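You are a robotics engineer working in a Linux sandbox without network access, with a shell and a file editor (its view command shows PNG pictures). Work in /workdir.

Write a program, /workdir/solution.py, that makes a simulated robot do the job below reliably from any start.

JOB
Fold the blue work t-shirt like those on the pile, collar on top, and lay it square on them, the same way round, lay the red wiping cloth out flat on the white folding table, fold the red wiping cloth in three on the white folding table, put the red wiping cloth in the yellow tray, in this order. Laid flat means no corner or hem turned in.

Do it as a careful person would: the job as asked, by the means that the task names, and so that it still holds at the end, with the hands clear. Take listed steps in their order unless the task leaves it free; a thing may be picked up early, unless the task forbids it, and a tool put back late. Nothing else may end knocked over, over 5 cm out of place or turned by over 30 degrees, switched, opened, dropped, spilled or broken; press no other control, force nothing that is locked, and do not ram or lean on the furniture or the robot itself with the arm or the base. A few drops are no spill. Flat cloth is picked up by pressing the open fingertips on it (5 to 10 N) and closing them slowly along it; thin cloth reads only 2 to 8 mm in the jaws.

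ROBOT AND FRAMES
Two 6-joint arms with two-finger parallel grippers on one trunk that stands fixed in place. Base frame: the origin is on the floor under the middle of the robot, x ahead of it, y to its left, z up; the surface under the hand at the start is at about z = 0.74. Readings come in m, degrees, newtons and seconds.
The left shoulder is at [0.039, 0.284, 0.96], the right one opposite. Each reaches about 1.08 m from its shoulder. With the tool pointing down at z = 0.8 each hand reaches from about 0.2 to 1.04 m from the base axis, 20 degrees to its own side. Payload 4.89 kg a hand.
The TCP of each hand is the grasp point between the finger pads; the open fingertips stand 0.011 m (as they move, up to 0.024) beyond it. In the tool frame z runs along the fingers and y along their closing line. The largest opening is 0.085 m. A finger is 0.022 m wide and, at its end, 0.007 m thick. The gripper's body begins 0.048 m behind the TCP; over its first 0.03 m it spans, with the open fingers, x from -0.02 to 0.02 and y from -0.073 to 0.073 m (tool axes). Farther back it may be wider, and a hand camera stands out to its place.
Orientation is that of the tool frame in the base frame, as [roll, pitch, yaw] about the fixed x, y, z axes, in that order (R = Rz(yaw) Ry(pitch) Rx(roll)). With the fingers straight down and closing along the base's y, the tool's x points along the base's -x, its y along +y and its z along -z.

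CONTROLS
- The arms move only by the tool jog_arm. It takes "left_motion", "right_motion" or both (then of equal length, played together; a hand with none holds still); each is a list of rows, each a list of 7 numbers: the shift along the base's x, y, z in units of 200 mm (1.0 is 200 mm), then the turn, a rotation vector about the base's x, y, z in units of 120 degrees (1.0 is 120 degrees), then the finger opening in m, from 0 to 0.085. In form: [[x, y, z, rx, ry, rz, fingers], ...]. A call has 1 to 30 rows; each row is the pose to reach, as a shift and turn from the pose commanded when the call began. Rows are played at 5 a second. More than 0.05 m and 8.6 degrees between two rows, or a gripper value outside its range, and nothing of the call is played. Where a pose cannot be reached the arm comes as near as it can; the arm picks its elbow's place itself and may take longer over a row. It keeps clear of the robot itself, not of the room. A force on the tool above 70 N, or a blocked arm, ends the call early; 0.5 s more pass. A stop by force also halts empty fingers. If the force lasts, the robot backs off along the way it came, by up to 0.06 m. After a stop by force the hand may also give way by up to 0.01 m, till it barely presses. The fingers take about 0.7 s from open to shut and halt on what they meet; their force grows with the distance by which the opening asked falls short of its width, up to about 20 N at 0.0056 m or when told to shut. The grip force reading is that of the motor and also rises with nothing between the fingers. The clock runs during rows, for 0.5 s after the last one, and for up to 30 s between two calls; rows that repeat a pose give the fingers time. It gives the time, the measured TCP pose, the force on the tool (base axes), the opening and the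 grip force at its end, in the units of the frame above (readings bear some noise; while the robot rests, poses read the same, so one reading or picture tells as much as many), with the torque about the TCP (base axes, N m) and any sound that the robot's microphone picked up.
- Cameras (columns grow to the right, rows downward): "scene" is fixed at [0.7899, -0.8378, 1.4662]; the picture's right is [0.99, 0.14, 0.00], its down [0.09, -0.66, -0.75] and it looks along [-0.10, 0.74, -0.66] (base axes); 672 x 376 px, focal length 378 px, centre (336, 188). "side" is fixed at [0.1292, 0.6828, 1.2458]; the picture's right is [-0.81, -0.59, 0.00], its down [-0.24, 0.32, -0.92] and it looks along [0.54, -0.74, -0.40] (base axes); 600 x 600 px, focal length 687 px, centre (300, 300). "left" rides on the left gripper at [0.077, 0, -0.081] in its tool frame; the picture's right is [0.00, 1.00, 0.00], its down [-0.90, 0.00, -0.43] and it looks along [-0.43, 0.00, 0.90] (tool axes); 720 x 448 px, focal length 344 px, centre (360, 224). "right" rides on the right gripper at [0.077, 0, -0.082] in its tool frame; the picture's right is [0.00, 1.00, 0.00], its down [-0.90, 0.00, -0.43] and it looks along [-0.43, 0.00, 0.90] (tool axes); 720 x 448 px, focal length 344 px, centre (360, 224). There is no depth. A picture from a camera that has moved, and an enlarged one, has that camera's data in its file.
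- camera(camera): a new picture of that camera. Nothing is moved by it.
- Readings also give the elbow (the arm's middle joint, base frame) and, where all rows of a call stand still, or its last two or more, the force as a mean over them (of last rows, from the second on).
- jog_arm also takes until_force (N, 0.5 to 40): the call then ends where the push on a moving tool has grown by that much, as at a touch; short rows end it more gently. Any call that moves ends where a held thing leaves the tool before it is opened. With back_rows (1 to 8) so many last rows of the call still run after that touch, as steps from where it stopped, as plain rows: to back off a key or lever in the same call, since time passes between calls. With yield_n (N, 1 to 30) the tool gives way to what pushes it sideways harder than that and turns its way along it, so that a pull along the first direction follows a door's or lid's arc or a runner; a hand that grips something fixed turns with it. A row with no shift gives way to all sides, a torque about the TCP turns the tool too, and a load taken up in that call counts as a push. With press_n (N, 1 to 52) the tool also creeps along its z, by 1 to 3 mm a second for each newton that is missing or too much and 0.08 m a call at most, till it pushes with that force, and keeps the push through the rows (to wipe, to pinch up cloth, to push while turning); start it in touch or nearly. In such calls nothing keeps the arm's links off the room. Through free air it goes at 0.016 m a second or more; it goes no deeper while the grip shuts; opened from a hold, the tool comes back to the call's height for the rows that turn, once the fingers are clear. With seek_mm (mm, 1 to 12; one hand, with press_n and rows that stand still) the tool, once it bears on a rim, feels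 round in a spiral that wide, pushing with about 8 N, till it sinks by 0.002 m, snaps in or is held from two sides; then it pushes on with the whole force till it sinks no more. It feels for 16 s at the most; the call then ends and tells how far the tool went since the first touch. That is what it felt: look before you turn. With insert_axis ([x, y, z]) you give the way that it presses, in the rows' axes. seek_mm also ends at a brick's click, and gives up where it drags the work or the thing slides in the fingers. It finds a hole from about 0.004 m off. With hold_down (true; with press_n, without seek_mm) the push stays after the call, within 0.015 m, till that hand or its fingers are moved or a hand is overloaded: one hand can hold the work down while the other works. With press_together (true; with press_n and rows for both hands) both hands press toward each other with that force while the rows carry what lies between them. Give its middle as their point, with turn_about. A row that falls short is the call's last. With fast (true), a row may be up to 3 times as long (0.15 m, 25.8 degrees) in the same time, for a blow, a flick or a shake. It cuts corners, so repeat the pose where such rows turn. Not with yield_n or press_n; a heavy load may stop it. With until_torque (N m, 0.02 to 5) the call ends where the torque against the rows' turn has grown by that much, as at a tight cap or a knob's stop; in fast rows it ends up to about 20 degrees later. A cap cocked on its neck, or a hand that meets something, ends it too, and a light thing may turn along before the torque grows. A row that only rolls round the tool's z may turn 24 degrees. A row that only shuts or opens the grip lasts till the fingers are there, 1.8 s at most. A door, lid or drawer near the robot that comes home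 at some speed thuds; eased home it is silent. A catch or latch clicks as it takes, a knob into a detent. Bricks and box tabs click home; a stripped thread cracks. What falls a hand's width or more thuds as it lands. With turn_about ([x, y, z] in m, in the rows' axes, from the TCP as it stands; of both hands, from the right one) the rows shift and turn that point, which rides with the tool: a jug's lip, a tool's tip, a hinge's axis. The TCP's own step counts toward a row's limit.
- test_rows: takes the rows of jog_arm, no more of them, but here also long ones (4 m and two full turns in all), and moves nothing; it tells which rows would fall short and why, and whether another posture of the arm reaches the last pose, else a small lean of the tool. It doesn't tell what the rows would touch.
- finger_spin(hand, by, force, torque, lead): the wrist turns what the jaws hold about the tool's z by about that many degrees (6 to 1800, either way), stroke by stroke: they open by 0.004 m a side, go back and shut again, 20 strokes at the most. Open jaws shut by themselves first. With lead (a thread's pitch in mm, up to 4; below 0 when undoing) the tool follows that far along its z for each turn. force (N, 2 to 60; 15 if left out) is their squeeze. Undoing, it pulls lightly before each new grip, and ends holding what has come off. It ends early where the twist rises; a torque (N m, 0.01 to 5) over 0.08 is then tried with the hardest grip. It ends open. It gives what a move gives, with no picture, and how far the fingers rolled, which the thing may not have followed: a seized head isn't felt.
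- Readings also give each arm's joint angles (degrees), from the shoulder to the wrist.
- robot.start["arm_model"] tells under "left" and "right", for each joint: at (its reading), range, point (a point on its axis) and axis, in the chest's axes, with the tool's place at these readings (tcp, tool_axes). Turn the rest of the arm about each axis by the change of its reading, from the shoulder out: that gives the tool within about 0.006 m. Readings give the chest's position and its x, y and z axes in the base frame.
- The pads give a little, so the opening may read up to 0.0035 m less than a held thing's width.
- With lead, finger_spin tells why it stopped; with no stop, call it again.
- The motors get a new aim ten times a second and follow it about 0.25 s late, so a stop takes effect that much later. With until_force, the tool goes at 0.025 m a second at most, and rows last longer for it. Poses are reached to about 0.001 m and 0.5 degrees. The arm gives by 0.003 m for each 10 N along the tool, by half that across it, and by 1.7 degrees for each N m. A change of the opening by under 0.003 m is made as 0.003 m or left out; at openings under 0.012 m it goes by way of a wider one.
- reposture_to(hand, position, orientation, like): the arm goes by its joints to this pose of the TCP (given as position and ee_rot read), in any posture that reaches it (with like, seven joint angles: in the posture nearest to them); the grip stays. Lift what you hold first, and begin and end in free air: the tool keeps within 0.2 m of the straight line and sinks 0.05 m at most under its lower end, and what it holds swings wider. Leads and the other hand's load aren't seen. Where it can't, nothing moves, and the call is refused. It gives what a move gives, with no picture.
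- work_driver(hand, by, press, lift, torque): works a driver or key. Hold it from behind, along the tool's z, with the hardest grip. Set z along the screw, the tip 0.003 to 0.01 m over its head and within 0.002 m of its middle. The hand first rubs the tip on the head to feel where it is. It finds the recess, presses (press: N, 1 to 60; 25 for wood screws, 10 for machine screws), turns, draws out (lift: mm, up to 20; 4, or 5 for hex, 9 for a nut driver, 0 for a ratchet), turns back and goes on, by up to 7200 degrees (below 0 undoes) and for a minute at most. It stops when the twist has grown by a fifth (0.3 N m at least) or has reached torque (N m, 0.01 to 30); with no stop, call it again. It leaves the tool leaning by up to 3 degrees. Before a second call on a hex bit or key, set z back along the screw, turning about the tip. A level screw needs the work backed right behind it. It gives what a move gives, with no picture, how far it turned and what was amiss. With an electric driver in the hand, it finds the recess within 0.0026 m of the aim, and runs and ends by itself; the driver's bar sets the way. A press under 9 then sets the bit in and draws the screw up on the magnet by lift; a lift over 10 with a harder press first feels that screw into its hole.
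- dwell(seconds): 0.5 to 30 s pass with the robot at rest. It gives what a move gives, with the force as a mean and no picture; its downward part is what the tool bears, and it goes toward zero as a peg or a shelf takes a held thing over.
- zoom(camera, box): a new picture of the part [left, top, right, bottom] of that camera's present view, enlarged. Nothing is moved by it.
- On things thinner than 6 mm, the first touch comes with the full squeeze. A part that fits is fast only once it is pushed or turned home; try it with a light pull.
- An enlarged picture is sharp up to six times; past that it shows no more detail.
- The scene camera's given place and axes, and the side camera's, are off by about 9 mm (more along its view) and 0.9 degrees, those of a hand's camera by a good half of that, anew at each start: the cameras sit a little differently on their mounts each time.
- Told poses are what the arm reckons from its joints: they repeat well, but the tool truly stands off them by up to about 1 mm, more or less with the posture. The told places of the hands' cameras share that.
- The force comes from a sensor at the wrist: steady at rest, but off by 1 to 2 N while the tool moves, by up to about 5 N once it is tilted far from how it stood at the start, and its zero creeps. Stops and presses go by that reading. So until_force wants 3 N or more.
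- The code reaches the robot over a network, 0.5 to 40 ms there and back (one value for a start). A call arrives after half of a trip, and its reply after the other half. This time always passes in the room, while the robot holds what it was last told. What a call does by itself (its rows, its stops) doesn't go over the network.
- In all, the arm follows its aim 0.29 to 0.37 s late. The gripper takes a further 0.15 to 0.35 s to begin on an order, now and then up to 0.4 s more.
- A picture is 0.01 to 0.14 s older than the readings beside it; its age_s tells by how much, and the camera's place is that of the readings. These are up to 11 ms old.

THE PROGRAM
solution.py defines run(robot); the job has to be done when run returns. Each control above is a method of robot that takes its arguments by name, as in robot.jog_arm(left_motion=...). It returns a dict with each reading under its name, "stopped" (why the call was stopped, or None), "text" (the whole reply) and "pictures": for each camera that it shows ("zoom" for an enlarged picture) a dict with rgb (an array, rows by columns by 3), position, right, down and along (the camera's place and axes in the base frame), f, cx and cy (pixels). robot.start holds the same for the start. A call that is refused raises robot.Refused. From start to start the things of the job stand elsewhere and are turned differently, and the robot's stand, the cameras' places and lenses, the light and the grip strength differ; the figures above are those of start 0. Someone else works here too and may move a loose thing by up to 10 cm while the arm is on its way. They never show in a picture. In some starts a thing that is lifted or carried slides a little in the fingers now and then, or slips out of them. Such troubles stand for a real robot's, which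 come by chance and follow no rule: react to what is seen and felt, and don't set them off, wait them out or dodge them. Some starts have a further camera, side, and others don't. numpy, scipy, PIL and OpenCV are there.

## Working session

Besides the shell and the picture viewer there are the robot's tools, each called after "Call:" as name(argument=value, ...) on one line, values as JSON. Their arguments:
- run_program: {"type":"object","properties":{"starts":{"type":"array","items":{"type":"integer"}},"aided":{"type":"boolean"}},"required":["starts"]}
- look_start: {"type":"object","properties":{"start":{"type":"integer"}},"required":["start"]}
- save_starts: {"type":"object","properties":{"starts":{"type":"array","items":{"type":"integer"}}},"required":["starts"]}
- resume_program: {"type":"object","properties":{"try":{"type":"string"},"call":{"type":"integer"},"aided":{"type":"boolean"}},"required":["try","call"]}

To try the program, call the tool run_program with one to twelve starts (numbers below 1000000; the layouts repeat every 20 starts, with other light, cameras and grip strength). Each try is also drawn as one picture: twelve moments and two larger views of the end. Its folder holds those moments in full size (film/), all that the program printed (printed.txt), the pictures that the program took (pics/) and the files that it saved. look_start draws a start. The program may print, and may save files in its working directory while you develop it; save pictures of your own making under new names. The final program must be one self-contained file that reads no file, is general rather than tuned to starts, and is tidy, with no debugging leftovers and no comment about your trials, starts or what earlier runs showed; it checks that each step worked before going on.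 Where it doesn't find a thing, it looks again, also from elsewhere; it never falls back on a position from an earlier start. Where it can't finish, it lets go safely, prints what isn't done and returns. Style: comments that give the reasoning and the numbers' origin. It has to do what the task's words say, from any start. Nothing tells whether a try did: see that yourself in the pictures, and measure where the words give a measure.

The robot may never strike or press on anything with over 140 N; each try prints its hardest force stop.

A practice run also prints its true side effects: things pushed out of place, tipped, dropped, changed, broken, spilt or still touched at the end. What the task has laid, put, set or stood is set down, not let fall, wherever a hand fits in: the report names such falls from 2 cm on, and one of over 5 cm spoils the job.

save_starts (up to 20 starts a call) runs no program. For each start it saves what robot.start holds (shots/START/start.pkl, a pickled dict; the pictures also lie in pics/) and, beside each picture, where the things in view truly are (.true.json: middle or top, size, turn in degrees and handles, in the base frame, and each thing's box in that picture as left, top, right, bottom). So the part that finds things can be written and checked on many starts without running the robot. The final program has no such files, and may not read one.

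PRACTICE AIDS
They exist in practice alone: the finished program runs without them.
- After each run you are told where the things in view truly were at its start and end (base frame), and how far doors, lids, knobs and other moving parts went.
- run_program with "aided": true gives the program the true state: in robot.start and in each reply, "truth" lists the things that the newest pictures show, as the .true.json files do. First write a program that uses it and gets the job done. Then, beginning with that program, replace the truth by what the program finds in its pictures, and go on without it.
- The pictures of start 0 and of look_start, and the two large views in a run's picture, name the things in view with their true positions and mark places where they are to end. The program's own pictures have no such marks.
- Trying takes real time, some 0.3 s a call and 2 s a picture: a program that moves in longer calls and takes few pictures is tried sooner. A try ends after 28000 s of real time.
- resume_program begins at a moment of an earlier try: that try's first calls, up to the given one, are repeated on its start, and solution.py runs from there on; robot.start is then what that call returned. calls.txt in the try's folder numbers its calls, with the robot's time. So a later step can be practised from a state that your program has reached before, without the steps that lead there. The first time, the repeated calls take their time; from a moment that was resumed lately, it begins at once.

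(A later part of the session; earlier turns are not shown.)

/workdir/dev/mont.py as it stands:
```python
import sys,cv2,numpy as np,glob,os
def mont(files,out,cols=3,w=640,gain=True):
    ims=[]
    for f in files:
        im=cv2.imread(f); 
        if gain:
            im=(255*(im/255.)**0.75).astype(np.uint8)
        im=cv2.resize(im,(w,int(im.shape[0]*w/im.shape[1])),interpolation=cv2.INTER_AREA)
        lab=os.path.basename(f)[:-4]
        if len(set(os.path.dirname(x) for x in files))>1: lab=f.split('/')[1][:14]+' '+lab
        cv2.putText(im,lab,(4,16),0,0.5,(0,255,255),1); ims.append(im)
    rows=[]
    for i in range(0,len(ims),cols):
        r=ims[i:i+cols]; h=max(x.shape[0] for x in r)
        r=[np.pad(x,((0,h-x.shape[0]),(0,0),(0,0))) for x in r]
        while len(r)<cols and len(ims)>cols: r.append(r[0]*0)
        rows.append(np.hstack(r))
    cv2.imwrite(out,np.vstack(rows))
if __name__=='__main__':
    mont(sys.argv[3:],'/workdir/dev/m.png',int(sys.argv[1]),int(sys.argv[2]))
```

```bash
cd /workdir; cat dev/src/d_cloth.py
```

```text
# ---------------------------------------------------------------------------- the wiping cloth

# A pointed place on an outline, `run` along it: `inward` halves its angle, `doubt` is 0 for a clean right angle.
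Corner = namedtuple("Corner", "point run inward doubt")
Cloth = namedtuple("Cloth", "mask box girth corners shade")
NIP = 0.06          # the opening from which a corner is pinched
TRAY_RIM, TRAY_FLOOR = 0.03, 0.004   # heights of a shallow plastic tray


def outline_of(eyes, view, colour, height):
    """The outline of the picture's largest patch of this colour, as points 1 mm apart on the table."""
    contours, _ = cv2.findContours(view.colour[colour].astype(np.uint8), cv2.RETR_EXTERNAL, cv2.CHAIN_APPROX_NONE)
    if not contours:
        return None
    pixels = ndimage.gaussian_filter1d(max(contours, key=cv2.contourArea)[:, 0].astype(float), 1, axis=0, mode="wrap")
    points = view.points(np.r_[pixels, pixels[:1]], height, eyes.error[view.hand])[:, :2]
    run = np.r_[0, np.cumsum(np.linalg.norm(np.diff(points, axis=0), axis=1))]
    return np.column_stack([np.interp(np.arange(0, run[-1], 0.001), run, column) for column in points.T])


def corners_of(outline):
    """The outline's pointed places, those most like a corner of the cloth first.

    A corner has two straight sides at a right angle; where a fold sticks out, it is rounded.
    The sides are tried close to the point and, for a corner whose very tip is turned in, farther off.
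    """
    corners = []
    for near, far in ((4, 26), (22, 60)):   # mm along the outline
        reach = (near + far) // 2
        sharp = (bearing((np.roll(outline, reach, axis=0) - outline).T)
                 - bearing((np.roll(outline, -reach, axis=0) - outline).T)) % 360
        for k in np.flatnonzero((sharp == ndimage.minimum_filter1d(sharp, 31, mode="wrap")) & (sharp < 135)):
            middles, directions, bend = [], [], 0
            for way in (1, -1):
                side = outline[(k + way * np.arange(near, far)) % len(outline)]
                middles.append(side.mean(axis=0))
                _, spread, axes = np.linalg.svd(side - middles[-1])
                directions.append(axes[0] * np.sign(axes[0] @ (side[-1] - side[0])))
                bend += spread[1] / np.sqrt(len(side))
            angle = (bearing(directions[1]) - bearing(directions[0])) % 360
            apex = middles[0] + directions[0] * np.linalg.lstsq(np.transpose(directions), middles[1] - middles[0])[0][0]
            missing = np.linalg.norm(apex - outline[k])
            # Straight sides stray by about 0.3 mm in the picture, those of a fold by 1 mm and more.
            doubt = bend / 0.0005 + abs(angle - 90) / 12 + max(missing - 0.003, 0) / 0.008
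            corners.append(Corner(apex if missing < 0.022 else outline[k], k / 1000,
                                  heading(bearing(directions[0]) + angle / 2), doubt))
    corners.sort(key=lambda corner: corner.doubt)
    return [corner for k, corner in enumerate(corners)
            if all(np.linalg.norm(corner.point - better.point) > 0.025 for better in corners[:k])]


def hem_toward(corner, point):
    """Which hem of the corner runs toward the point, 1 left or -1 right of `inward`, and by how many degrees it misses."""
    off = wrapped(bearing(point - corner.point) - bearing(corner.inward))
    return np.sign(off), abs(abs(off) - 45)


def best_hem(cloth, near):
    """The two corners, the left one first, that a hem most likely joins; None if there are none.

    A fold along a hem looks like a hem, so long ones are preferred, and those `near` where a true one was laid.
    """
    pairs = []
    for left, right in combinations(sorted(cloth.corners, key=lambda corner: -corner.point[1]), 2):
        (way, miss), (back, miss_back) = hem_toward(left, right.point), hem_toward(right, left.point)
        length, run = np.linalg.norm(left.point - right.point), abs(left.run - right.run)
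        detour = min(run, cloth.girth - run) / length - 1
        doubt = left.doubt + right.doubt + (miss + miss_back) / 15 + detour / 0.15
        # The arms pass each other only if the hem lies more across than along the robot's view.
        usable = (left.point[1] - right.point[1] > 0.7 * length
                  and reaches("left", left.point) and reaches("right", right.point))
        if way != back and length > 0.18 and doubt < 10 and usable:
            away = np.linalg.norm((left.point + right.point) / 2 - near)
            pairs.append((doubt + away / 0.06 - length / 0.04, (left, right), doubt))
    note('pairs', *['%.1f/%.1f' % (p[2], p[0]) for p in pairs])  # DEV
    return min(pairs, key=lambda pair: pair[0])[1] if pairs else None


def darkest_side(light, mask, box):
    """How bright the table is right beside the box's most shaded side, against 2.5 cm farther out."""
    out = ndimage.distance_transform_edt(~mask) * CELL
    u, v = box.frame.local(MAP)
    u, v = u / box.length, v / box.width
    sides = [(along > 0.25) & (abs(across) < 0.42) for along, across in ((u, v), (-u, v), (v, u), (-v, u))]
    return min(light[side & (abs(out - 0.005) < 0.0019)].mean() / (light[side & (abs(out - 0.025) < 0.005)].mean() + 1e-6)
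               for side in sides)


def look_at_cloth(eyes, near):
    mask, view = eyes.find("red", near, 0.003, "the wiping cloth")
    box = fit_box(mask, 0, 45)
    outline = outline_of(eyes, view, "red", 0.003)
    tray = grown(opened(eyes.chart([view], "yellow", 0.02)[0], 0.01), 0.035)
    corners = [corner for corner in corners_of(outline) if not tray[cell_of(corner.point)]]
    shade = darkest_side(eyes.project(view, [view.light], 0.003)[0], mask, box)
    note('cloth', box.frame.origin, 'area %.4f' % area(mask), 'box', box.frame.yaw, box.length, box.width, 'fill', area(mask) / box.length / box.width, 'shade %.2f' % shade, 'corners', *['%.1f' % c.doubt for c in corners[:5]], say=True)  # DEV
    return Cloth(mask, box, len(outline) / 1000, corners, shade)


def fill(cloth):
    """The share of its rectangle that the cloth covers."""
    return area(cloth.mask) / (cloth.box.length * cloth.box.width)


def squatness(box):
    return min(box.length, box.width) / max(box.length, box.width)


def reaches(hand, point):
    """Whether the hand, pointing down, gets to this place on the table with some room to move."""
    return 0.3 < np.linalg.norm(point - SHOULDERS[hand]) < 0.885


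def rest(hand, spot):
    """A pose beside the work at `spot`, out of the other hand's way and view."""
    return Pose(at([0.5, spot[1] + 0.34 * SIDES[hand]], 0.25), tool(-45 * SIDES[hand]), OPEN)


def corner_grip(hand, corner, hem, lean=15):
    """The pose that pinches a corner across one of its hems: 1 is the hem to the left of `inward`.

    The outer finger stands just off the hem, so that only the hem's edge is gathered.
    """
    along = Frame(corner.point, bearing(corner.inward) + 45 * hem)
    turn = tool(along.yaw, lean)
    if abs(wrist_yaw(hand, turn)) > 140:
        turn = tool(along.yaw + 180, -lean)
    return touching(at(along.place(0.02, -hem * (NIP / 2 - 0.003)), 0.007), turn, NIP)


def drop_corners(arms, *hands):
    arms.move(**{hand: [Pose(gap=NIP)] * 4 + [Pose(arms.tip(hand) + 0.02 * UP), Pose(arms.tip(hand) + 0.1 * UP)]
                 for hand in hands})


def fetch(arms, cloth, spot):
    """Lifts the cloth with one hand from wherever it lies, the tray included, and lays it trailing at `spot`."""
    point = MAP.reshape(-1, 2)[np.argmax(ndimage.distance_transform_edt(cloth.mask))]
    hand, other = ("right", "left") if point[1] < spot[1] + 0.1 else HANDS
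    arms.move(**{other: rest(other, spot + [0, 0.1 * SIDES[other]])})
    grip = touching(at(point, 0.03), tool(), NIP)
    arms.pinch_from_above(**{hand: grip})
    arms.move(**{hand: [Pose(grip.tip + 0.08 * UP), Pose(at((point + spot) / 2 - [0.05, 0], 0.27)),
                        Pose(at(spot - [0, 0.1], 0.25)), Pose(at(spot + [0, 0.03], 0.02))]})
    drop_corners(arms, hand)


def draw_out(arms, eyes, corner, spot, hang):
    """Draws the cloth out by one corner, so that a second one trails beside it, and takes that too.

    With `hang` the cloth is first lifted till it hangs free, which opens what a pull leaves folded.
    Returns what lay_out needs to know of the hold.
    """
    arms.move(right=rest("right", np.minimum(spot, corner.point)))
    grip = corner_grip("left", corner, 1, 0)
    arms.pinch_from_above(left=grip)
    goal = spot + [0, 0.14]
    if hang:
        way = [Pose(at(0.8 * corner.point + 0.2 * goal, 0.15)), Pose(at(goal - [0, 0.33], 0.3), tool(-45, 15)),
               Pose(at(goal - [0, 0.08], 0.04), tool(-45))]
    else:
        way = [Pose(grip.tip + np.r_[-0.03 * corner.inward, 0.04]), Pose(at(goal - [0, 0.02], 0.04), tool(-45))]
    # In the end the hand leans to the left, out of the other one's view.
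    arms.move(left=way + [Pose(at(goal, 0.04), tool(0, 0, -25) * tool().inv() * tool(-45))])
    for _ in range(2):
        others = [other for other in look_at_cloth(eyes, goal - [0, 0.2]).corners
                  if np.linalg.norm(other.point - goal) > 0.13 and reaches("right", other.point)]
        if not others:
            break
        # The cloth trails as a fan. The two next corners lie on its sides, the opposite one inside it.
        fan = [bearing(goal - other.point) for other in others]
        second = others[np.argmin([other.doubt + min(ray - min(fan), max(fan) - ray) / 3
                                   for other, ray in zip(others, fan)])]
        body = hem_toward(second, goal)[0]
        try:
            arms.pinch_from_above(right=corner_grip("right", second, body))
            return body, tool(-90 if body < 0 else 0)
        except Interrupted:
            drop_corners(arms, "right")
    raise Interrupted("no second corner could be taken")


def take_hem(arms, left, right):
    """Pinches the two corners of a hem. Returns what lay_out needs to know of the hold."""
    body = hem_toward(right, left.point)[0]
    arms.pinch_from_above(left=corner_grip("left", left, -body), right=corner_grip("right", right, body))
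    return body, tool(-90, 15)


def lay_out(arms, spot, body, left_turn):
    """Lifts the cloth by the two corners held, stretches the hem between them and lays it out round `spot`.

    `body` is 1 if the cloth is to trail beyond the hands, -1 if before them: so no corner is twisted.
    """
    apart = np.linalg.norm((arms.tip("left") - arms.tip("right"))[:2])
    turns = {"left": left_turn, "right": tool(90, 15)}

    def station(ahead, up, apart):
        # High up and far out, the hands reach only if they point forward.
        forward = Rotation.from_euler("y", -80 * up * (body > 0), degrees=True)
        return {hand: Pose(at(spot + [body * ahead, side * apart / 2], up), forward * turns[hand])
                for hand, side in SIDES.items()}

    # The cloth is about 0.3 m square: at 0.31 m it hangs clear of the table.
    arms.follow({hand: Pose(arms.tip(hand) + 0.1 * UP) for hand in HANDS}, station(0.17, 0.31, max(apart, 0.18)))
    arms.follow(station(0.17, 0.31, 0.5), feel=dict(until_force=4))
    apart = arms.tip("left")[1] - arms.tip("right")[1] - 0.008   # 0.008: what the arms ran on after the stop
    note('apart', apart, 'body', body, say=True)  # DEV
    arms.follow(*[station(ahead, up, apart)
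                  for ahead, up in ((0.17, 0.3), (0.15, 0.23), (-0.13, 0.04), (-0.16, 0.035), (-0.155, 0.01))], step=0.04)
    drop_corners(arms, *HANDS)


def smooth_out(arms, left, right):
    """Slides the cloth along by fingertips laid on one hem, which draws out what is turned under behind.

    Returns the shift.
    """
    body = hem_toward(right, left.point)[0]
    hem = Frame((left.point + right.point) / 2, bearing(left.point - right.point) - 90)
    half = np.linalg.norm(left.point - right.point) / 2 - 0.055
    grips = {hand: touching(at(hem.place(0.02 * body, side * half), 0.006), tool(hem.yaw), 0.07)
             for hand, side in SIDES.items()}
    arms.move(**{hand: from_above(grip) for hand, grip in grips.items()})
    arms.move(step=0.025, **grips)
    arms.move(feel=dict(press_n=4), **{hand: [Pose()] * 2 for hand in HANDS})
    shift = -0.1 * body * hem.u
    arms.follow({hand: Pose(arms.tip(hand) + np.r_[shift, 0]) for hand in HANDS}, step=0.02, feel=dict(press_n=4))
    arms.follow(*[{hand: Pose(arms.tip(hand) + up * UP) for hand in HANDS} for up in (0.02, 0.1)])
    return shift


def is_square(cloth):
    """Whether the cloth is about as wide as long and fills its rectangle, with a clean corner in all four."""
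    box = cloth.box
    ends = [box.frame.place(u * box.length / 2, v * box.width / 2) for u in (1, -1) for v in (1, -1)]
    return fill(cloth) > 0.955 and squatness(box) > 0.75 and all(
        any(corner.doubt < 2.2 and np.linalg.norm(corner.point - end) < 0.015 for corner in cloth.corners)
        for end in ends)


def flatten_cloth(arms, eyes, cloth, spot):
    """Works the cloth till it lies flat at `spot`."""
    trailing, smoothed, hang, laid_areas = 0, True, False, []
    for _ in range(14):
        size, near = area(cloth.mask), spot
        # A hem that is turned in along its whole length leaves a square outline, but its fold stands
        # higher and darkens the table beside it. In doubtful light the area has to repeat instead.
        repeats = sum(abs(size / other - 1) < 0.015 for other in laid_areas)
        if is_square(cloth) and (cloth.shade > 0.87 or repeats > 1 and size > 0.985 * max(laid_areas)):
            return cloth
        if not smoothed:
            laid_areas.append(size)
        # Laid out by the corners of several layers, a folded cloth stays as it is: hang it by one corner.
        stuck = repeats > 0 and squatness(cloth.box) < 0.7
        # The hem that trailed in the last lay is the next to be taken, so that every corner gets its turn.
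        pair = None if stuck else best_hem(cloth, cloth.box.frame.origin + [0.14 * trailing, 0])
        corners = [corner for corner in cloth.corners[:3] if reaches("left", corner.point)]
        try:
            if pair and not smoothed and fill(cloth) > 0.88 and squatness(cloth.box) > 0.7:
                note('smooth', say=True)  # DEV
                smoothed = True
                near = cloth.box.frame.origin + smooth_out(arms, *pair)
            elif pair or corners:
                trailing, turn = take_hem(arms, *pair) if pair else draw_out(arms, eyes, corners[0], spot, hang)
                lay_out(arms, spot, trailing, turn)
                near, smoothed = spot - [0.05 * trailing, 0], False
            else:
                fetch(arms, cloth, spot)
        except Interrupted as trouble:
            note('trouble', trouble, say=True)  # DEV
            arms.let_go()
        hang = True
        arms.move(left=rest("left", spot))
        cloth = look_at_cloth(eyes, near)
    raise Unfinished("the wiping cloth doesn't lie flat")
```

```bash
cd /workdir; cat dev/src/e_tray.py dev/src/f_run.py dev/src/z_dev.py dev/build.py
```

```text
def abreast(frame, u, half, up, gap=None, tilt=0.0, lean=0.0):
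    """Both hands on the cross line at u, `half` to either side of the axis, closing along u.

    With `gap` the open fingertips are at the height `up`. With `tilt` the hands lean toward +u,
    the fingertips trailing; with `lean` they lean apart.
    """
    swing = Rotation.from_rotvec(tilt * np.r_[frame.v, 0], degrees=True)
    poses = {hand: Pose(at(frame.place(u, side * half), up), swing * tool(frame.yaw - 90, side * lean))
             for hand, side in SIDES.items()}
    return poses if gap is None else {hand: touching(pose.tip, pose.turn, gap) for hand, pose in poses.items()}


def fold_in_three(arms, box):
    """Folds the flat cloth like a Z: its far third is carried over the middle one onto the near one."""
    frame, half = box.frame, box.width / 2 - 0.042
    third = (box.length + 2 * FRINGE) / 3
    arms.pinch_from_above(**abreast(frame, box.length / 2 - (box.length + box.width) / 6 - 0.001, half, 0.005, 0.05))
    # The pinched line swings round the lower crease. It is 0.024 m short of a third away from it,
    # since that much of the middle layer is inside the fingers; leaning, they lay this ridge down too.
    crease, radius = -third / 2 + 0.008, third - 0.024
    arc = ((0.7, 0.5 * radius, 0), (0, 0.85 * radius, -12), (-0.7, 0.6 * radius, -23), (-1, 0.018, -35))
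    arms.follow(*[abreast(frame, crease + ahead * radius, half + 0.001, up, tilt=tilt) for ahead, up, tilt in arc],
                step=0.02)
    out = {hand: arms.tip(hand) - 0.04 * arms.turn(hand).apply(UP) for hand in HANDS}
    arms.move(**{hand: [Pose(gap=0.035)] * 3 + [Pose(out[hand]), Pose(out[hand] + 0.08 * UP)] for hand in HANDS})


def is_third(strip, flat, least_fill):
    """Whether the strip is rectangular, as long as the flat cloth was wide and about a third as deep."""
    depth, width = sorted(strip.box[1:])
    return fill(strip) > least_fill and abs(width - flat.width) < 0.025 and 0.29 < depth / flat.length < 0.45


def look_at_tray(eyes, near):
    """The tray's rim as a rectangle whose length points ahead or to the left."""
    box = fit_box(eyes.find("yellow", near, TRAY_RIM, "the tray")[0], 45, 90)
    if box.length < box.width:
        box = Box(Frame(box.frame.origin, box.frame.yaw + 90), box.width, box.length)
    box = box._replace(frame=Frame(box.frame.origin, (box.frame.yaw + 45) % 180 - 45))
    note('tray', box.frame.origin, box.frame.yaw, box.length, box.width, say=True)  # DEV
    return box


def slide_tray(arms, eyes, tray, goal):
    """Takes the tray by the middle of a long wall and slides it to `goal`. Returns it as it is seen then."""
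    for _ in range(4):
        shift = goal - tray.frame.origin
        if np.linalg.norm(shift) < 0.02:
            return tray
        # The narrow opening keeps the inner finger off a cloth in the tray.
        grip = touching(at(tray.frame.place(0, tray.width / 2 - 0.002), TRAY_RIM / 2), tool(tray.frame.yaw), 0.026)
        arms.move(right=from_above(grip))
        arms.move(feel=dict(until_force=5), right=grip)
        if arms.tip("right")[2] < grip.tip[2] + 0.004:
            arms.move(right=[Pose(gap=0), Pose()])
        if arms.holds("right"):
            with suppress(Interrupted):
                arms.move(step=0.025, right=[Pose(arms.tip("right") + np.r_[shift, 0]), Pose()])
        arms.move(right=[Pose(gap=0.026), Pose(), Pose(arms.tip("right") + 0.1 * UP)])
        tray = look_at_tray(eyes, tray.frame.origin + arms.tip("right")[:2] - grip.tip[:2])
    raise Unfinished("the tray can't be slid")


def dock_for(tray, strip):
    """Where both hands reach into the tray: to the strip's right if the tray points ahead, else beyond the strip."""
    clear = 0.03 + sum(abs(box.frame.u) * box.length / 2 + abs(box.frame.v) * box.width / 2 for box in (tray, strip))
    if tray.frame.yaw < 45:
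        return np.array([min(tray.frame.origin[0], 0.68), strip.frame.origin[1] - clear[1]])
    return np.array([strip.frame.origin[0] + clear[0], -0.1])


def lay_in_tray(arms, strip, tray):
    """Lifts the strip by its far edge, lets it hang and draws it out along the tray's floor."""
    frame, half = strip.frame, strip.width / 2 - 0.04
    depth = strip.length + 2 * FRINGE
    # The outer finger stands on the table and pushes the lower crease up with the top layer. Three
    # layers doubled read over 7 mm; with less, the lower ones would fall out.
    for gap in (0.065, 0.072, 0.08):
        edge = depth / 2 + 0.006 - gap / 2
        grips = abreast(frame, edge, half, 0.008, gap, tilt=2)
        arms.pinch_from_above(**grips)
        note('gaps', arms.gap('left'), arms.gap('right'), say=True)  # DEV
        if min(map(arms.gap, HANDS)) > 0.007 or gap == 0.08:
            break
        arms.follow(*[abreast(frame, edge + 0.015 * share, half, 0.012, gap * share) for share in (0.3, 0.6, 1)],
                    abreast(frame, edge, half, 0.04, gap))
    turned = tray.frame.yaw < 45
    goal = Frame(tray.frame.origin, tray.frame.yaw + (90 if turned else -90))
    goal = Frame(goal.place(-0.016, 0), goal.yaw)   # the ridge in the fingers unfolds by that much

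    def station(place, u, up, gap=None):
        # One behind the other, the hands lean apart to let the arms pass.
        return abreast(place, u, half + 0.001, up, gap, lean=8 * turned)

    way = [Frame(frame.origin + share * (goal.origin - frame.origin), frame.yaw + share * (goal.yaw - frame.yaw))
           for share in (0.25, 0.5, 0.75, 1)]
    start, hanging = -depth / 2 + 0.015, depth + 0.006 - gap + TRAY_FLOOR
    arms.follow(station(frame, edge - 0.02, 0.04), station(frame, -0.03, depth + 0.04),
                *[station(place, start, depth + TRAY_RIM + 0.02) for place in way], step=0.03)
    arms.follow(station(goal, start, hanging + 0.02), station(goal, start + 0.025, hanging - 0.005),
                station(goal, edge - 0.01, 0.03 + TRAY_FLOOR), station(goal, edge, 0.012 + TRAY_FLOOR), step=0.02)
    # The fingers ease outward as they open, just above the floor, so that the ridge spreads again.
    arms.follow(*[station(goal, edge + 0.015 * share, 0.012 + TRAY_FLOOR, gap * share)
                  for share in np.linspace(0.25, 1, 6)])
    arms.follow(*[{hand: Pose(arms.tip(hand) + up * UP) for hand in HANDS} for up in (0.02, 0.1)])


def is_inside(cloth, tray):
    u, v = tray.frame.local(MAP[cloth.mask])
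    return abs(u).max() < tray.length / 2 and abs(v).max() < tray.width / 2


def put_in_tray(arms, eyes, strip, tray, spot):
    """Only both hands keep the fold, and the left one can't reach the tray: so it is slid near, then back."""
    tray = look_at_tray(eyes, tray.frame.origin)
    home = tray.frame.origin
    tray = slide_tray(arms, eyes, tray, dock_for(tray, strip))
    try:
        lay_in_tray(arms, look_at_cloth(eyes, strip.frame.origin).box, tray)
    except Interrupted as trouble:
        note('trouble', trouble, say=True)  # DEV
        arms.let_go()
    arms.move(left=rest("left", spot))
    return slide_tray(arms, eyes, look_at_tray(eyes, tray.frame.origin), home)


def tidy_cloth(arms, eyes, cloth_near, tray_near, spot, done):
    """Lays the cloth flat, folds it and puts it in the tray; starts over where the fold doesn't come out or last."""
    tray = look_at_tray(eyes, tray_near)
    cloth = look_at_cloth(eyes, cloth_near)
    for tries_left in (3, 2, 1, 0):
        flat = flatten_cloth(arms, eyes, cloth, spot).box
        done.add(LAY_FLAT)
        try:
            fold_in_three(arms, flat)
        except Interrupted as trouble:
            note('trouble', trouble, say=True)  # DEV
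            arms.let_go()
        arms.move(left=rest("left", spot))
        cloth = look_at_cloth(eyes, flat.frame.place(-flat.length / 3, 0))
        if not is_third(cloth, flat, 0.945 if tries_left > 1 else 0.9):
            continue
        done.add(FOLD_CLOTH)
        tray = put_in_tray(arms, eyes, cloth.box, tray, spot)
        cloth = look_at_cloth(eyes, tray.frame.origin)
        if is_inside(cloth, tray) and (is_third(cloth, flat, 0.82) or not tries_left):
            done.add(INTO_TRAY)
            return


# ---------------------------------------------------------------------------- the job

def first_guess(eyes, views, colour, otherwise):
    found = patches(opened(eyes.chart(views, colour, 0.02)[0], 0.01), 0.008)
    return MAP[found[0]].mean(axis=0) if found else otherwise


def run(robot):
    arms = Arms(robot)
    eyes = Eyes(arms)
    done = set()
    try:
        views = survey(eyes)
        shirt = fold_shirt(arms, eyes, views)
        note('errors', repr({h: list(map(float, e.round(5))) for h, e in eyes.error.items()}))  # DEV
        done.add(FOLD_SHIRT)
        # Where the shirt's body lay, the table is free now; both hands work best straight ahead.
        spot = np.array([max(0.55, shirt.origin[0] - 0.232), np.clip(0, shirt.origin[1] - 0.15, shirt.origin[1] + 0.05)])
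        tidy_cloth(arms, eyes, first_guess(eyes, views, "red", spot), first_guess(eyes, views, "yellow", spot), spot, done)
    except (Unfinished, Interrupted, robot.Refused) as trouble:
        print("Stopped:", trouble)
        import traceback; print(' | '.join('%s:%d' % (x.name, x.lineno) for x in traceback.extract_tb(trouble.__traceback__)[1:]))  # DEV
        note('errors', repr({h: list(map(float, e.round(5))) for h, e in eyes.error.items()}))  # DEV
        with suppress(Interrupted, robot.Refused):
            arms.let_go()
    for step in STEPS:
        if step not in done:
            print("Not done:", step)


import time as _time
_T = [_time.time()]
def note(*a, say=False):
    s = ' '.join(np.array2string(np.asarray(x), precision=3, suppress_small=True) if isinstance(x, (np.ndarray, float)) else str(x) for x in a)
    with open('log.txt', 'a') as f:
        print(s, file=f)
    if say and not P.get("quiet"):
        print(s)
def trace(arms, part, feel):
    r = arms.reading; t = _time.time()
    extra = r['text'].split('chest axes')[1].split('\n', 1)[1:]
    note('%5.1f real %3.0f rows %2d' % (r['clock'], t - _T[0], len(next(iter(part.values()))) - 1),
         *['%s %s err %.3f F %s gap %.4f' % (h[0], arms.tip(h).round(3), np.linalg.norm(arms.tip(h) - p[-1].tip), r[h + '_wrist_force'], r[h + '_finger_gap']) for h, p in part.items()],
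         feel or '', r['stopped'] or '', extra or '')
    _T[0] = t
P = dict(quiet=True)
_last = {}
def tell(reply):
    for t in reply.get('truth') or []:
        if t['name'] in ('blue work t-shirt', 'red wiping cloth') or 'folded' in t['name'] or t['name'] == 'yellow tray':
            k = t['name'] + (str(t['centre'][2] > 0.76) if 'folded' in t['name'] else '')
            s = ' '.join('%s %s' % (n, t[n]) for n in ('centre', 'yaw', 'own_corners', 'corners', 'neck', 'top_z', 'lies_open') if n in t)
            if _last.get(k) != s:
                _last[k] = s; note('   TRUTH', t['name'][:9], s)
def variant():
    import os
    for k in range(100):
        try: os.mkdir('/workdir/dev/var/%d' % k); return k
        except FileExistsError: pass
def load_errors(eyes, run=None):
    import glob, os
    start = os.getcwd().split('_')[-1]
    for d in sorted(glob.glob("/workdir/runs/*_%s" % start), reverse=True):
        try:
            e = eval([l for l in open(d + '/log.txt') if l.startswith('errors')][-1][7:])
            if any(e['left']): eyes.error = {h: np.array(x) for h, x in e.items()}; return
        except Exception: pass
    print('no calibration')
def shove(arms):
    t = [t for t in arms.robot.start['truth'] if t['name'] == 'blue work t-shirt'][0]['centre']
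    tx, ty = t[0] - 0.013, t[1] + 0.002
    g = touching(at((tx, ty), 0.006), tool(-45), 0.06)
    arms.move(left=from_above(g), right=RIGHT_REST); arms.pinch(left=g)
    x = min(tx + 0.2, 0.82)
    arms.move(left=[Pose(at((tx, ty + 0.1), 0.42), tool(0, 30)), Pose(at((x, ty + 0.4), 0.42), tool(0, 40)), Pose(at((x, ty + 0.4), 0.1), tool(0, 10)), Pose(gap=OPEN), Pose(), Pose(), Pose(at((0.55, ty + 0.3), 0.25), tool())])
    return tx, ty
def guarded(f):
    def run(robot):
        arms = Arms(robot); eyes = Eyes(arms)
        try: f(arms, eyes)
        except Exception as e:
            import traceback; print(' | '.join('%s:%d' % (x.name, x.lineno) for x in traceback.extract_tb(e.__traceback__)[1:]), repr(e))
        note('errors', repr({h: list(map(float, e.round(5))) for h, e in eyes.error.items()}))
    return run
import glob,sys,re
src=''.join(open(f).read() for f in sorted(glob.glob('/workdir/dev/src/[a-y]_*.py')))
if len(sys.argv)>1 and sys.argv[1]=='final':
    src=''.join(l for l in src.splitlines(True) if not l.rstrip().endswith('# DEV'))
    open('/workdir/solution.py','w').write(src)
else:
    src+=open('/workdir/dev/src/z_dev.py').read()
    open('/workdir/dev/sol.py','w').write(src)
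    if len(sys.argv)>1:
        open('/workdir/solution.py','w').write(src+(open(sys.argv[1]).read() if sys.argv[1]!='dev' else ''))
```

```bash
cd /workdir; ls runs | tail -30; cat dev/packs.py; ls dev/*.py; python3 dev/build.py; python3 dev/packs.py runs/057_start1*
```

```text
036_start14
037_start14
038_start14
039_start14
040_start14
041_start14
042_start14
043_start14
044_start14
045_start14
046_start14
047_start14
048_start14
049_start14
050_start14
051_start14
052_start14
053_start15
053_start8
053_start9
054_start15
055_start15
056_start15
057_start106
057_start107
057_start110
057_start112
057_start113
057_start114
058_start107
import sys,glob,re; sys.path.insert(0,'/workdir/dev')
from oview import *
ims=[];b2=[]
for d in sys.argv[1:]:
    L=open(d+'/log.txt').read()
    m=re.findall(r'before \[ *([-\d.]+) +([-\d.]+) *\] ([-\d.]+)',L)
    if not m: continue
    b=list(map(float,m[-1])); fs=sorted(glob.glob(d+'/pics/*left.png'))
    best=None
    for f in fs:
        p=load(f)
        if np.hypot(*(p['position'][:2]-b[:2]))<0.006: best=f
    ims.append(crop(best,b[0]+0.003,b[1],0.79,0.22,0.0009,(0.366,0.286,b[2]),0.19))
sheet(ims,3 if len(ims)==6 else min(len(ims),4))
dev/build.py
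dev/e1.py
dev/e2.py
dev/e3.py
dev/e4.py
dev/e4lib.py
dev/e5.py
dev/e6.py
dev/e7.py
dev/e8.py
dev/e9.py
dev/exp_fold1.py
dev/lib.py
dev/mont.py
dev/ortho.py
dev/oview.py
dev/packs.py
dev/s1.py
dev/sol.py
dev/t_cal.py
dev/t_col.py
dev/t_corn.py
dev/t_edge.py
dev/t_pair.py
dev/t_pile.py
dev/t_reach.py
dev/v_carry.py
```

View /workdir/dev/m.png

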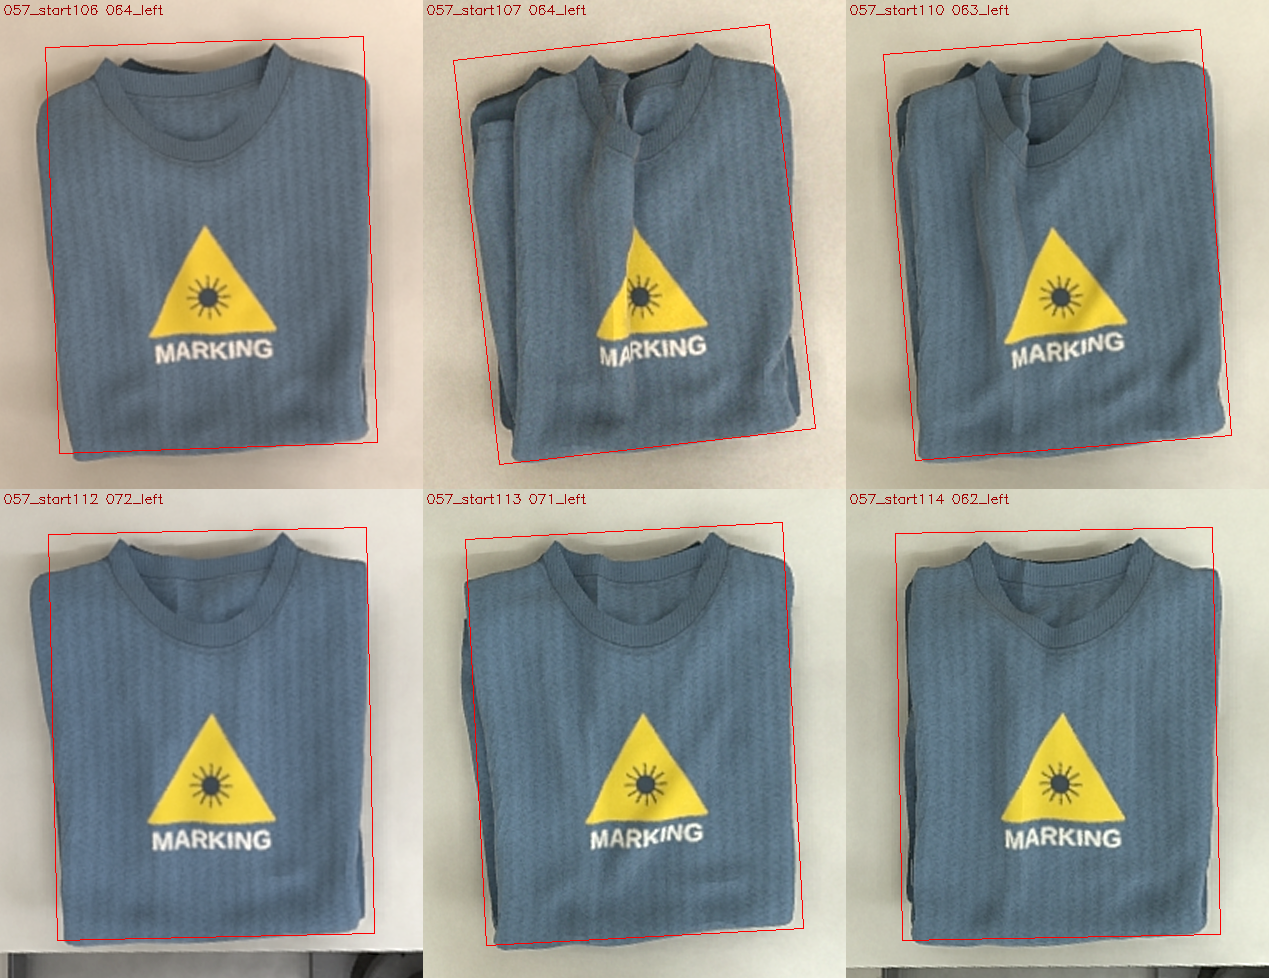

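```bash
cd /workdir; ls runs/057_start1*/pics/*side* ; ls runs/057_start110/ runs/057_start110/film; cat runs/057_start110/log.txt | head -70 | cut -c1-230
```

```text
runs/057_start106/pics/000_side.json
runs/057_start106/pics/000_side.png
runs/057_start106/pics/057_side.json
runs/057_start106/pics/057_side.png
runs/057_start107/pics/000_side.json
runs/057_start107/pics/000_side.png
runs/057_start107/pics/057_side.json
runs/057_start107/pics/057_side.png
runs/057_start110/pics/000_side.json
runs/057_start110/pics/000_side.png
runs/057_start110/pics/057_side.json
runs/057_start110/pics/057_side.png
runs/057_start112/pics/000_side.json
runs/057_start112/pics/000_side.png
runs/057_start112/pics/065_side.json
runs/057_start112/pics/065_side.png
runs/057_start113/pics/000_side.json
runs/057_start113/pics/000_side.png
runs/057_start113/pics/065_side.json
runs/057_start113/pics/065_side.png
runs/057_start114/pics/000_side.json
runs/057_start114/pics/000_side.png
runs/057_start114/pics/055_side.json
runs/057_start114/pics/055_side.png
runs/057_start110/:
calls.txt
film
film.png
log.txt
pics
printed.txt
solution.py

runs/057_start110/film:
00_0s.png
01_20s.png
02_40s.png
03_58s.png
04_78s.png
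05_101s.png
06_134s.png
07_161s.png
08_197s.png
09_233s.png
10_282s.png
11_313s.png
  1.9 real   2 rows  6 l [0.527 0.299 1.179] err 0.001 F [0.4, 0.0, 0.4] gap 0.0852 r [ 0.527 -0.25   1.179] err 0.001 F [-0.8, 0.1, -0.5] gap 0.0852   
  5.0 real   6 rows 11 l [0.628 0.404 1.177] err 0.001 F [-0.7, -0.1, 0.8] gap 0.0852 r [ 0.628 -0.034  1.177] err 0.001 F [-0.2, 0.0, -0.6] gap 0.0852   
  7.9 real   6 rows 11 l [0.698 0.199 1.179] err 0.001 F [-0.8, 0.7, 0.6] gap 0.0852 r [ 0.678 -0.26   1.179] err 0.001 F [-0.1, -0.3, -0.3] gap 0.0852   
 11.0 real   5 rows 12 l [0.6   0.343 1.183] err 0.001 F [0.0, -0.4, 0.6] gap 0.0852 r [ 0.529 -0.201  1.072] err 0.001 F [-0.1, -0.2, 0.2] gap 0.0852   
 15.2 real   6 rows  6 l [0.483 0.523 1.22 ] err 0.000 F [0.0, -0.1, 0.7] gap 0.0852   
pile [0.482 0.575] 4.25 0.359 0.286
shirt [0.77  0.162] 0.25 -0.471 0.226 pile [0.482 0.575] 4.25 0.359 0.286
 20.3 real   6 rows 22 l [0.933 0.023 0.777] err 0.000 F [-0.4, 0.2, 1.0] gap 0.0497 r [0.325 0.026 0.767] err 0.000 F [-0.1, -0.3, -0.6] gap 0.0499   
 21.4 real   4 rows  2 l [0.933 0.023 0.747] err 0.000 F [-0.6, 0.6, 1.1] gap 0.0497 r [0.325 0.026 0.747] err 0.001 F [-0.2, 0.1, -0.2] gap 0.0499   
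 28.2 real 111 rows  3 l [0.933 0.023 0.746] err 0.001 F [-1.5, 0.1, 7.1] gap 0.0036 r [0.326 0.027 0.747] err 0.002 F [1.2, 1.3, 7.0] gap 0.0036 {'press_n': 7, 'insert_axis': [0, 0, -1]}  
 33.4 real  92 rows 23 l [ 0.934 -0.072  0.762] err 0.004 F [-0.3, 1.2, 0.0] gap 0.0031 r [ 0.325 -0.07   0.764] err 0.003 F [-0.1, 0.8, -0.1] gap 0.0036   
 36.4 real  33 rows  9 l [ 0.834 -0.042  0.962] err 0.000 F [0.4, 0.6, -0.1] gap 0.0353 r [ 0.324 -0.22   0.864] err 0.001 F [-0.5, 0.3, -0.1] gap 0.0355   
 39.8 real   4 rows 14 l [0.647 0.14  1.18 ] err 0.001 F [-0.1, -0.4, 0.9] gap 0.0852 r [ 0.38  -0.28   0.991] err 0.001 F [0.0, -0.1, -0.8] gap 0.0852   
shirt [0.768 0.05 ] hem -0.471 top 0.22 edges [[-0.125 -0.139 -0.14  -0.139 -0.123 -0.098]
 [ 0.241  0.245  0.248  0.339  0.355  0.257]]
 44.8 real   7 rows 21 l [0.927 0.19  0.777] err 0.000 F [-0.4, 1.0, 1.0] gap 0.0497 r [0.321 0.188 0.767] err 0.001 F [0.2, -0.2, -0.3] gap 0.0499   
 45.8 real   4 rows  2 l [0.927 0.191 0.747] err 0.001 F [0.0, 0.7, 1.1] gap 0.0497 r [0.322 0.187 0.747] err 0.001 F [-0.3, 0.3, 0.5] gap 0.0499   
 52.4 real  74 rows  3 l [0.928 0.191 0.746] err 0.001 F [-1.3, 0.5, 7.2] gap 0.0055 r [0.322 0.188 0.747] err 0.000 F [1.5, -0.2, 6.7] gap 0.0053 {'press_n': 7, 'insert_axis': [0, 0, -1]}  
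 57.6 real  78 rows 22 l [0.927 0.196 0.763] err 0.003 F [0.2, 0.7, 0.0] gap 0.0031 r [0.32  0.193 0.764] err 0.004 F [0.5, -0.9, -0.1] gap 0.0029   
 61.7 real  27 rows  9 l [0.826 0.225 0.962] err 0.001 F [0.5, 1.4, -0.5] gap 0.0353 r [0.32  0.043 0.863] err 0.001 F [-0.1, 0.2, -0.1] gap 0.0348   
 65.3 real   4 rows 15 l [0.643 0.028 1.18 ] err 0.001 F [-0.2, -0.1, 1.2] gap 0.0852 r [ 0.38  -0.28   0.991] err 0.001 F [-0.2, -0.6, -0.5] gap 0.0852   
shirt [0.769 0.075] hem -0.468 top 0.219 edges [[-0.146 -0.142 -0.141 -0.144 -0.144 -0.144]
 [ 0.144  0.14   0.137  0.134  0.142  0.146]]
 68.8 real   5 rows 13 l [0.482 0.524 1.219] err 0.001 F [0.2, -0.1, 1.0] gap 0.0852   
pile [0.482 0.575] 4.25 0.358 0.285
 71.8 real   4 rows 11 l [0.485 0.555 0.788] err 0.001 F [0.1, 0.1, 0.8] gap 0.0852   
 74.2 real   4 rows  2 l [0.485 0.554 0.758] err 0.020 F [-0.3, -0.3, 6.4] gap 0.0857 {'until_force': 5} stopped in row 2 (left hand): the force on the tool changed by as much as was asked; the commanded pose now lies on the row's
 75.4 real   2 rows  3 l [0.486 0.554 0.758] err 0.001 F [-0.2, -0.3, 9.5] gap 0.0859 {'press_n': 12}  
height 0.033
 78.4 real   6 rows 12 l [0.519 0.355 0.757] err 0.002 F [-0.4, 6.2, 12.2] gap 0.0864 {'press_n': 12}  
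 79.3 real   2 rows  1 l [0.518 0.353 0.793] err 0.004 F [0.5, 0.3, -0.1] gap 0.0852   
 82.2 real   3 rows 11 l [0.515 0.323 1.22 ] err 0.000 F [0.0, 0.1, 0.8] gap 0.0852   
pile [0.514 0.381] 4.5 0.358 0.287
 87.2 real   6 rows 14 l [0.627 0.125 0.776] err 0.001 F [0.6, 0.6, -0.3] gap 0.0593 r [0.627 0.018 0.779] err 0.000 F [0.0, 0.1, 0.0] gap 0.0593   
 88.2 real   4 rows  2 l [0.627 0.125 0.746] err 0.001 F [0.5, 0.3, 0.5] gap 0.0593 r [0.628 0.018 0.749] err 0.000 F [0.1, 0.5, -0.2] gap 0.0593   
 95.6 real 118 rows  3 l [0.627 0.126 0.745] err 0.001 F [-0.5, 0.9, 8.6] gap 0.0067 r [0.628 0.019 0.749] err 0.001 F [-1.6, -0.2, 7.1] gap 0.0072 {'press_n': 7, 'insert_axis': [0, 0, -1]}  
101.2 real  65 rows 21 l [0.699 0.451 1.149] err 0.003 F [1.0, -0.3, -1.2] gap 0.0067 r [0.709 0.34  1.149] err 0.003 F [-0.7, 2.5, 0.0] gap 0.0065   
104.9 real  46 rows 15 l [0.352 0.425 0.796] err 0.001 F [1.9, 0.4, 0.9] gap 0.0067 r [0.361 0.315 0.797] err 0.002 F [1.9, 0.5, 5.4] gap 0.0048   
108.9 real  33 rows  5 l [0.338 0.425 0.874] err 0.002 F [0.7, 0.4, -0.4] gap 0.0348 r [0.346 0.315 0.874] err 0.003 F [-0.5, -0.3, 0.0] gap 0.0348   
112.3 real   3 rows 14 r [ 0.379 -0.28   0.99 ] err 0.001 F [0.3, -0.3, -0.4] gap 0.0852 l [0.438 0.425 0.974] err 0.000 F [0.3, 0.9, -0.6] gap 0.0348   
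before [0.514 0.381] 4.5 0.358 0.287
114.5 real   1 rows  8 l [0.514 0.33  1.221] err 0.001 F [-0.2, 0.0, 0.8] gap 0.0847   
pile [0.506 0.375] 4.5 0.374 0.301
after [0.506 0.375] 4.5 0.374 0.301
118.0 real   3 rows 13 r [0.493 0.052 0.85 ] err 0.001 F [-0.8, -0.4, 0.2] gap 0.0852   
121.1 real   3 rows 12 r [ 0.38  -0.28   0.991] err 0.001 F [0.2, -0.2, -0.6] gap 0.0852   
124.7 real   3 rows 15 l [0.734 0.398 0.735] err 0.000 F [0.5, 0.1, 0.5] gap 0.0847   
125.9 real   6 rows  3 l [0.684 0.394 0.735] err 0.000 F [2.1, 0.2, 0.1] gap 0.0847   
127.3 real   3 rows  4 l [0.723 0.397 0.855] err 0.000 F [0.6, 0.3, -0.1] gap 0.0847   
130.7 real   3 rows 14 l [0.51  0.195 0.734] err 0.001 F [-0.2, 0.0, 1.7] gap 0.0847   
133.7 real  19 rows 12 l [0.493 0.424 0.735] err 0.000 F [0.4, -2.1, 1.1] gap 0.0847   
135.1 real   5 rows  4 l [0.496 0.385 0.855] err 0.000 F [0.1, 0.4, 0.9] gap 0.0847   
137.8 real   2 rows 10 l [0.482 0.524 1.22 ] err 0.001 F [-0.2, 0.0, 1.0] gap 0.0847   
pile [0.46  0.569] 5.25 0.377 0.303
home [0.482 0.575] 4.25 now [0.468 0.575] 4.25
errors {'left': [0.00132, 0.00028, -0.00839, 0.00348, 0.002, 0.00603], 'right': [0.00131, 0.00169, 0.00306, -0.00129, 0.00376, 0.00394]}
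141.2 real   4 rows 11 r [ 0.744 -0.35   1.175] err 0.001 F [-0.4, -1.2, -0.4] gap 0.0852   
tray [ 0.804 -0.344] 0.25 0.347 0.189
143.3 real   3 rows  7 r [ 0.586 -0.19   1.16 ] err 0.001 F [-0.4, -0.2, 0.0] gap 0.0852   
cloth [ 0.535 -0.227] area 0.0244 box 36.75 0.189 0.201 fill 0.641 shade 0.69 corners 1.0 3.3 3.8 3.9 4.1
pairs
145.8 real   3 rows  7 r [ 0.5   -0.442  0.989] err 0.001 F [-0.1, 0.0, -0.4] gap 0.0852   
150.4 real   4 rows 20 l [ 0.533 -0.135  0.771] err 0.001 F [0.1, 0.5, 0.9] gap 0.0619   
151.4 real   2 rows  2 l [ 0.533 -0.134  0.741] err 0.001 F [0.4, 0.4, 0.9] gap 0.0619   
155.0 real   9 rows  3 l [ 0.533 -0.135  0.741] err 0.000 F [-0.6, 0.9, 6.4] gap 0.0029 {'press_n': 7, 'insert_axis': [0, 0, -1]}  
158.1 real   9 rows 12 l [0.549 0.152 0.777] err 0.003 F [1.3, 0.5, -0.8] gap 0.0029   
161.1 real   7 rows 12 r [ 0.586 -0.02   1.159] err 0.000 F [0.0, -0.4, 0.0] gap 0.0852   
cloth [0.553 0.052] area 0.0346 box -38.5 0.164 0.25 fill 0.845 shade 0.77 corners 0.9 1.0 2.5 5.0
163.9 real   8 rows 10 r [0.461 0.016 0.774] err 0.001 F [-0.3, -0.8, 0.0] gap 0.0600   
164.9 real   2 rows  2 r [0.462 0.017 0.744] err 0.000 F [0.0, -0.7, 0.0] gap 0.0600   
```

```bash
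cd /workdir; python3 dev/mont.py 3 560 runs/057_start106/pics/057_side.png runs/057_start107/pics/057_side.png runs/057_start110/pics/057_side.png runs/057_start112/pics/065_side.png runs/057_start113/pics/065_side.png runs/057_start114/pics/055_side.png
```

```text
(no output)
```

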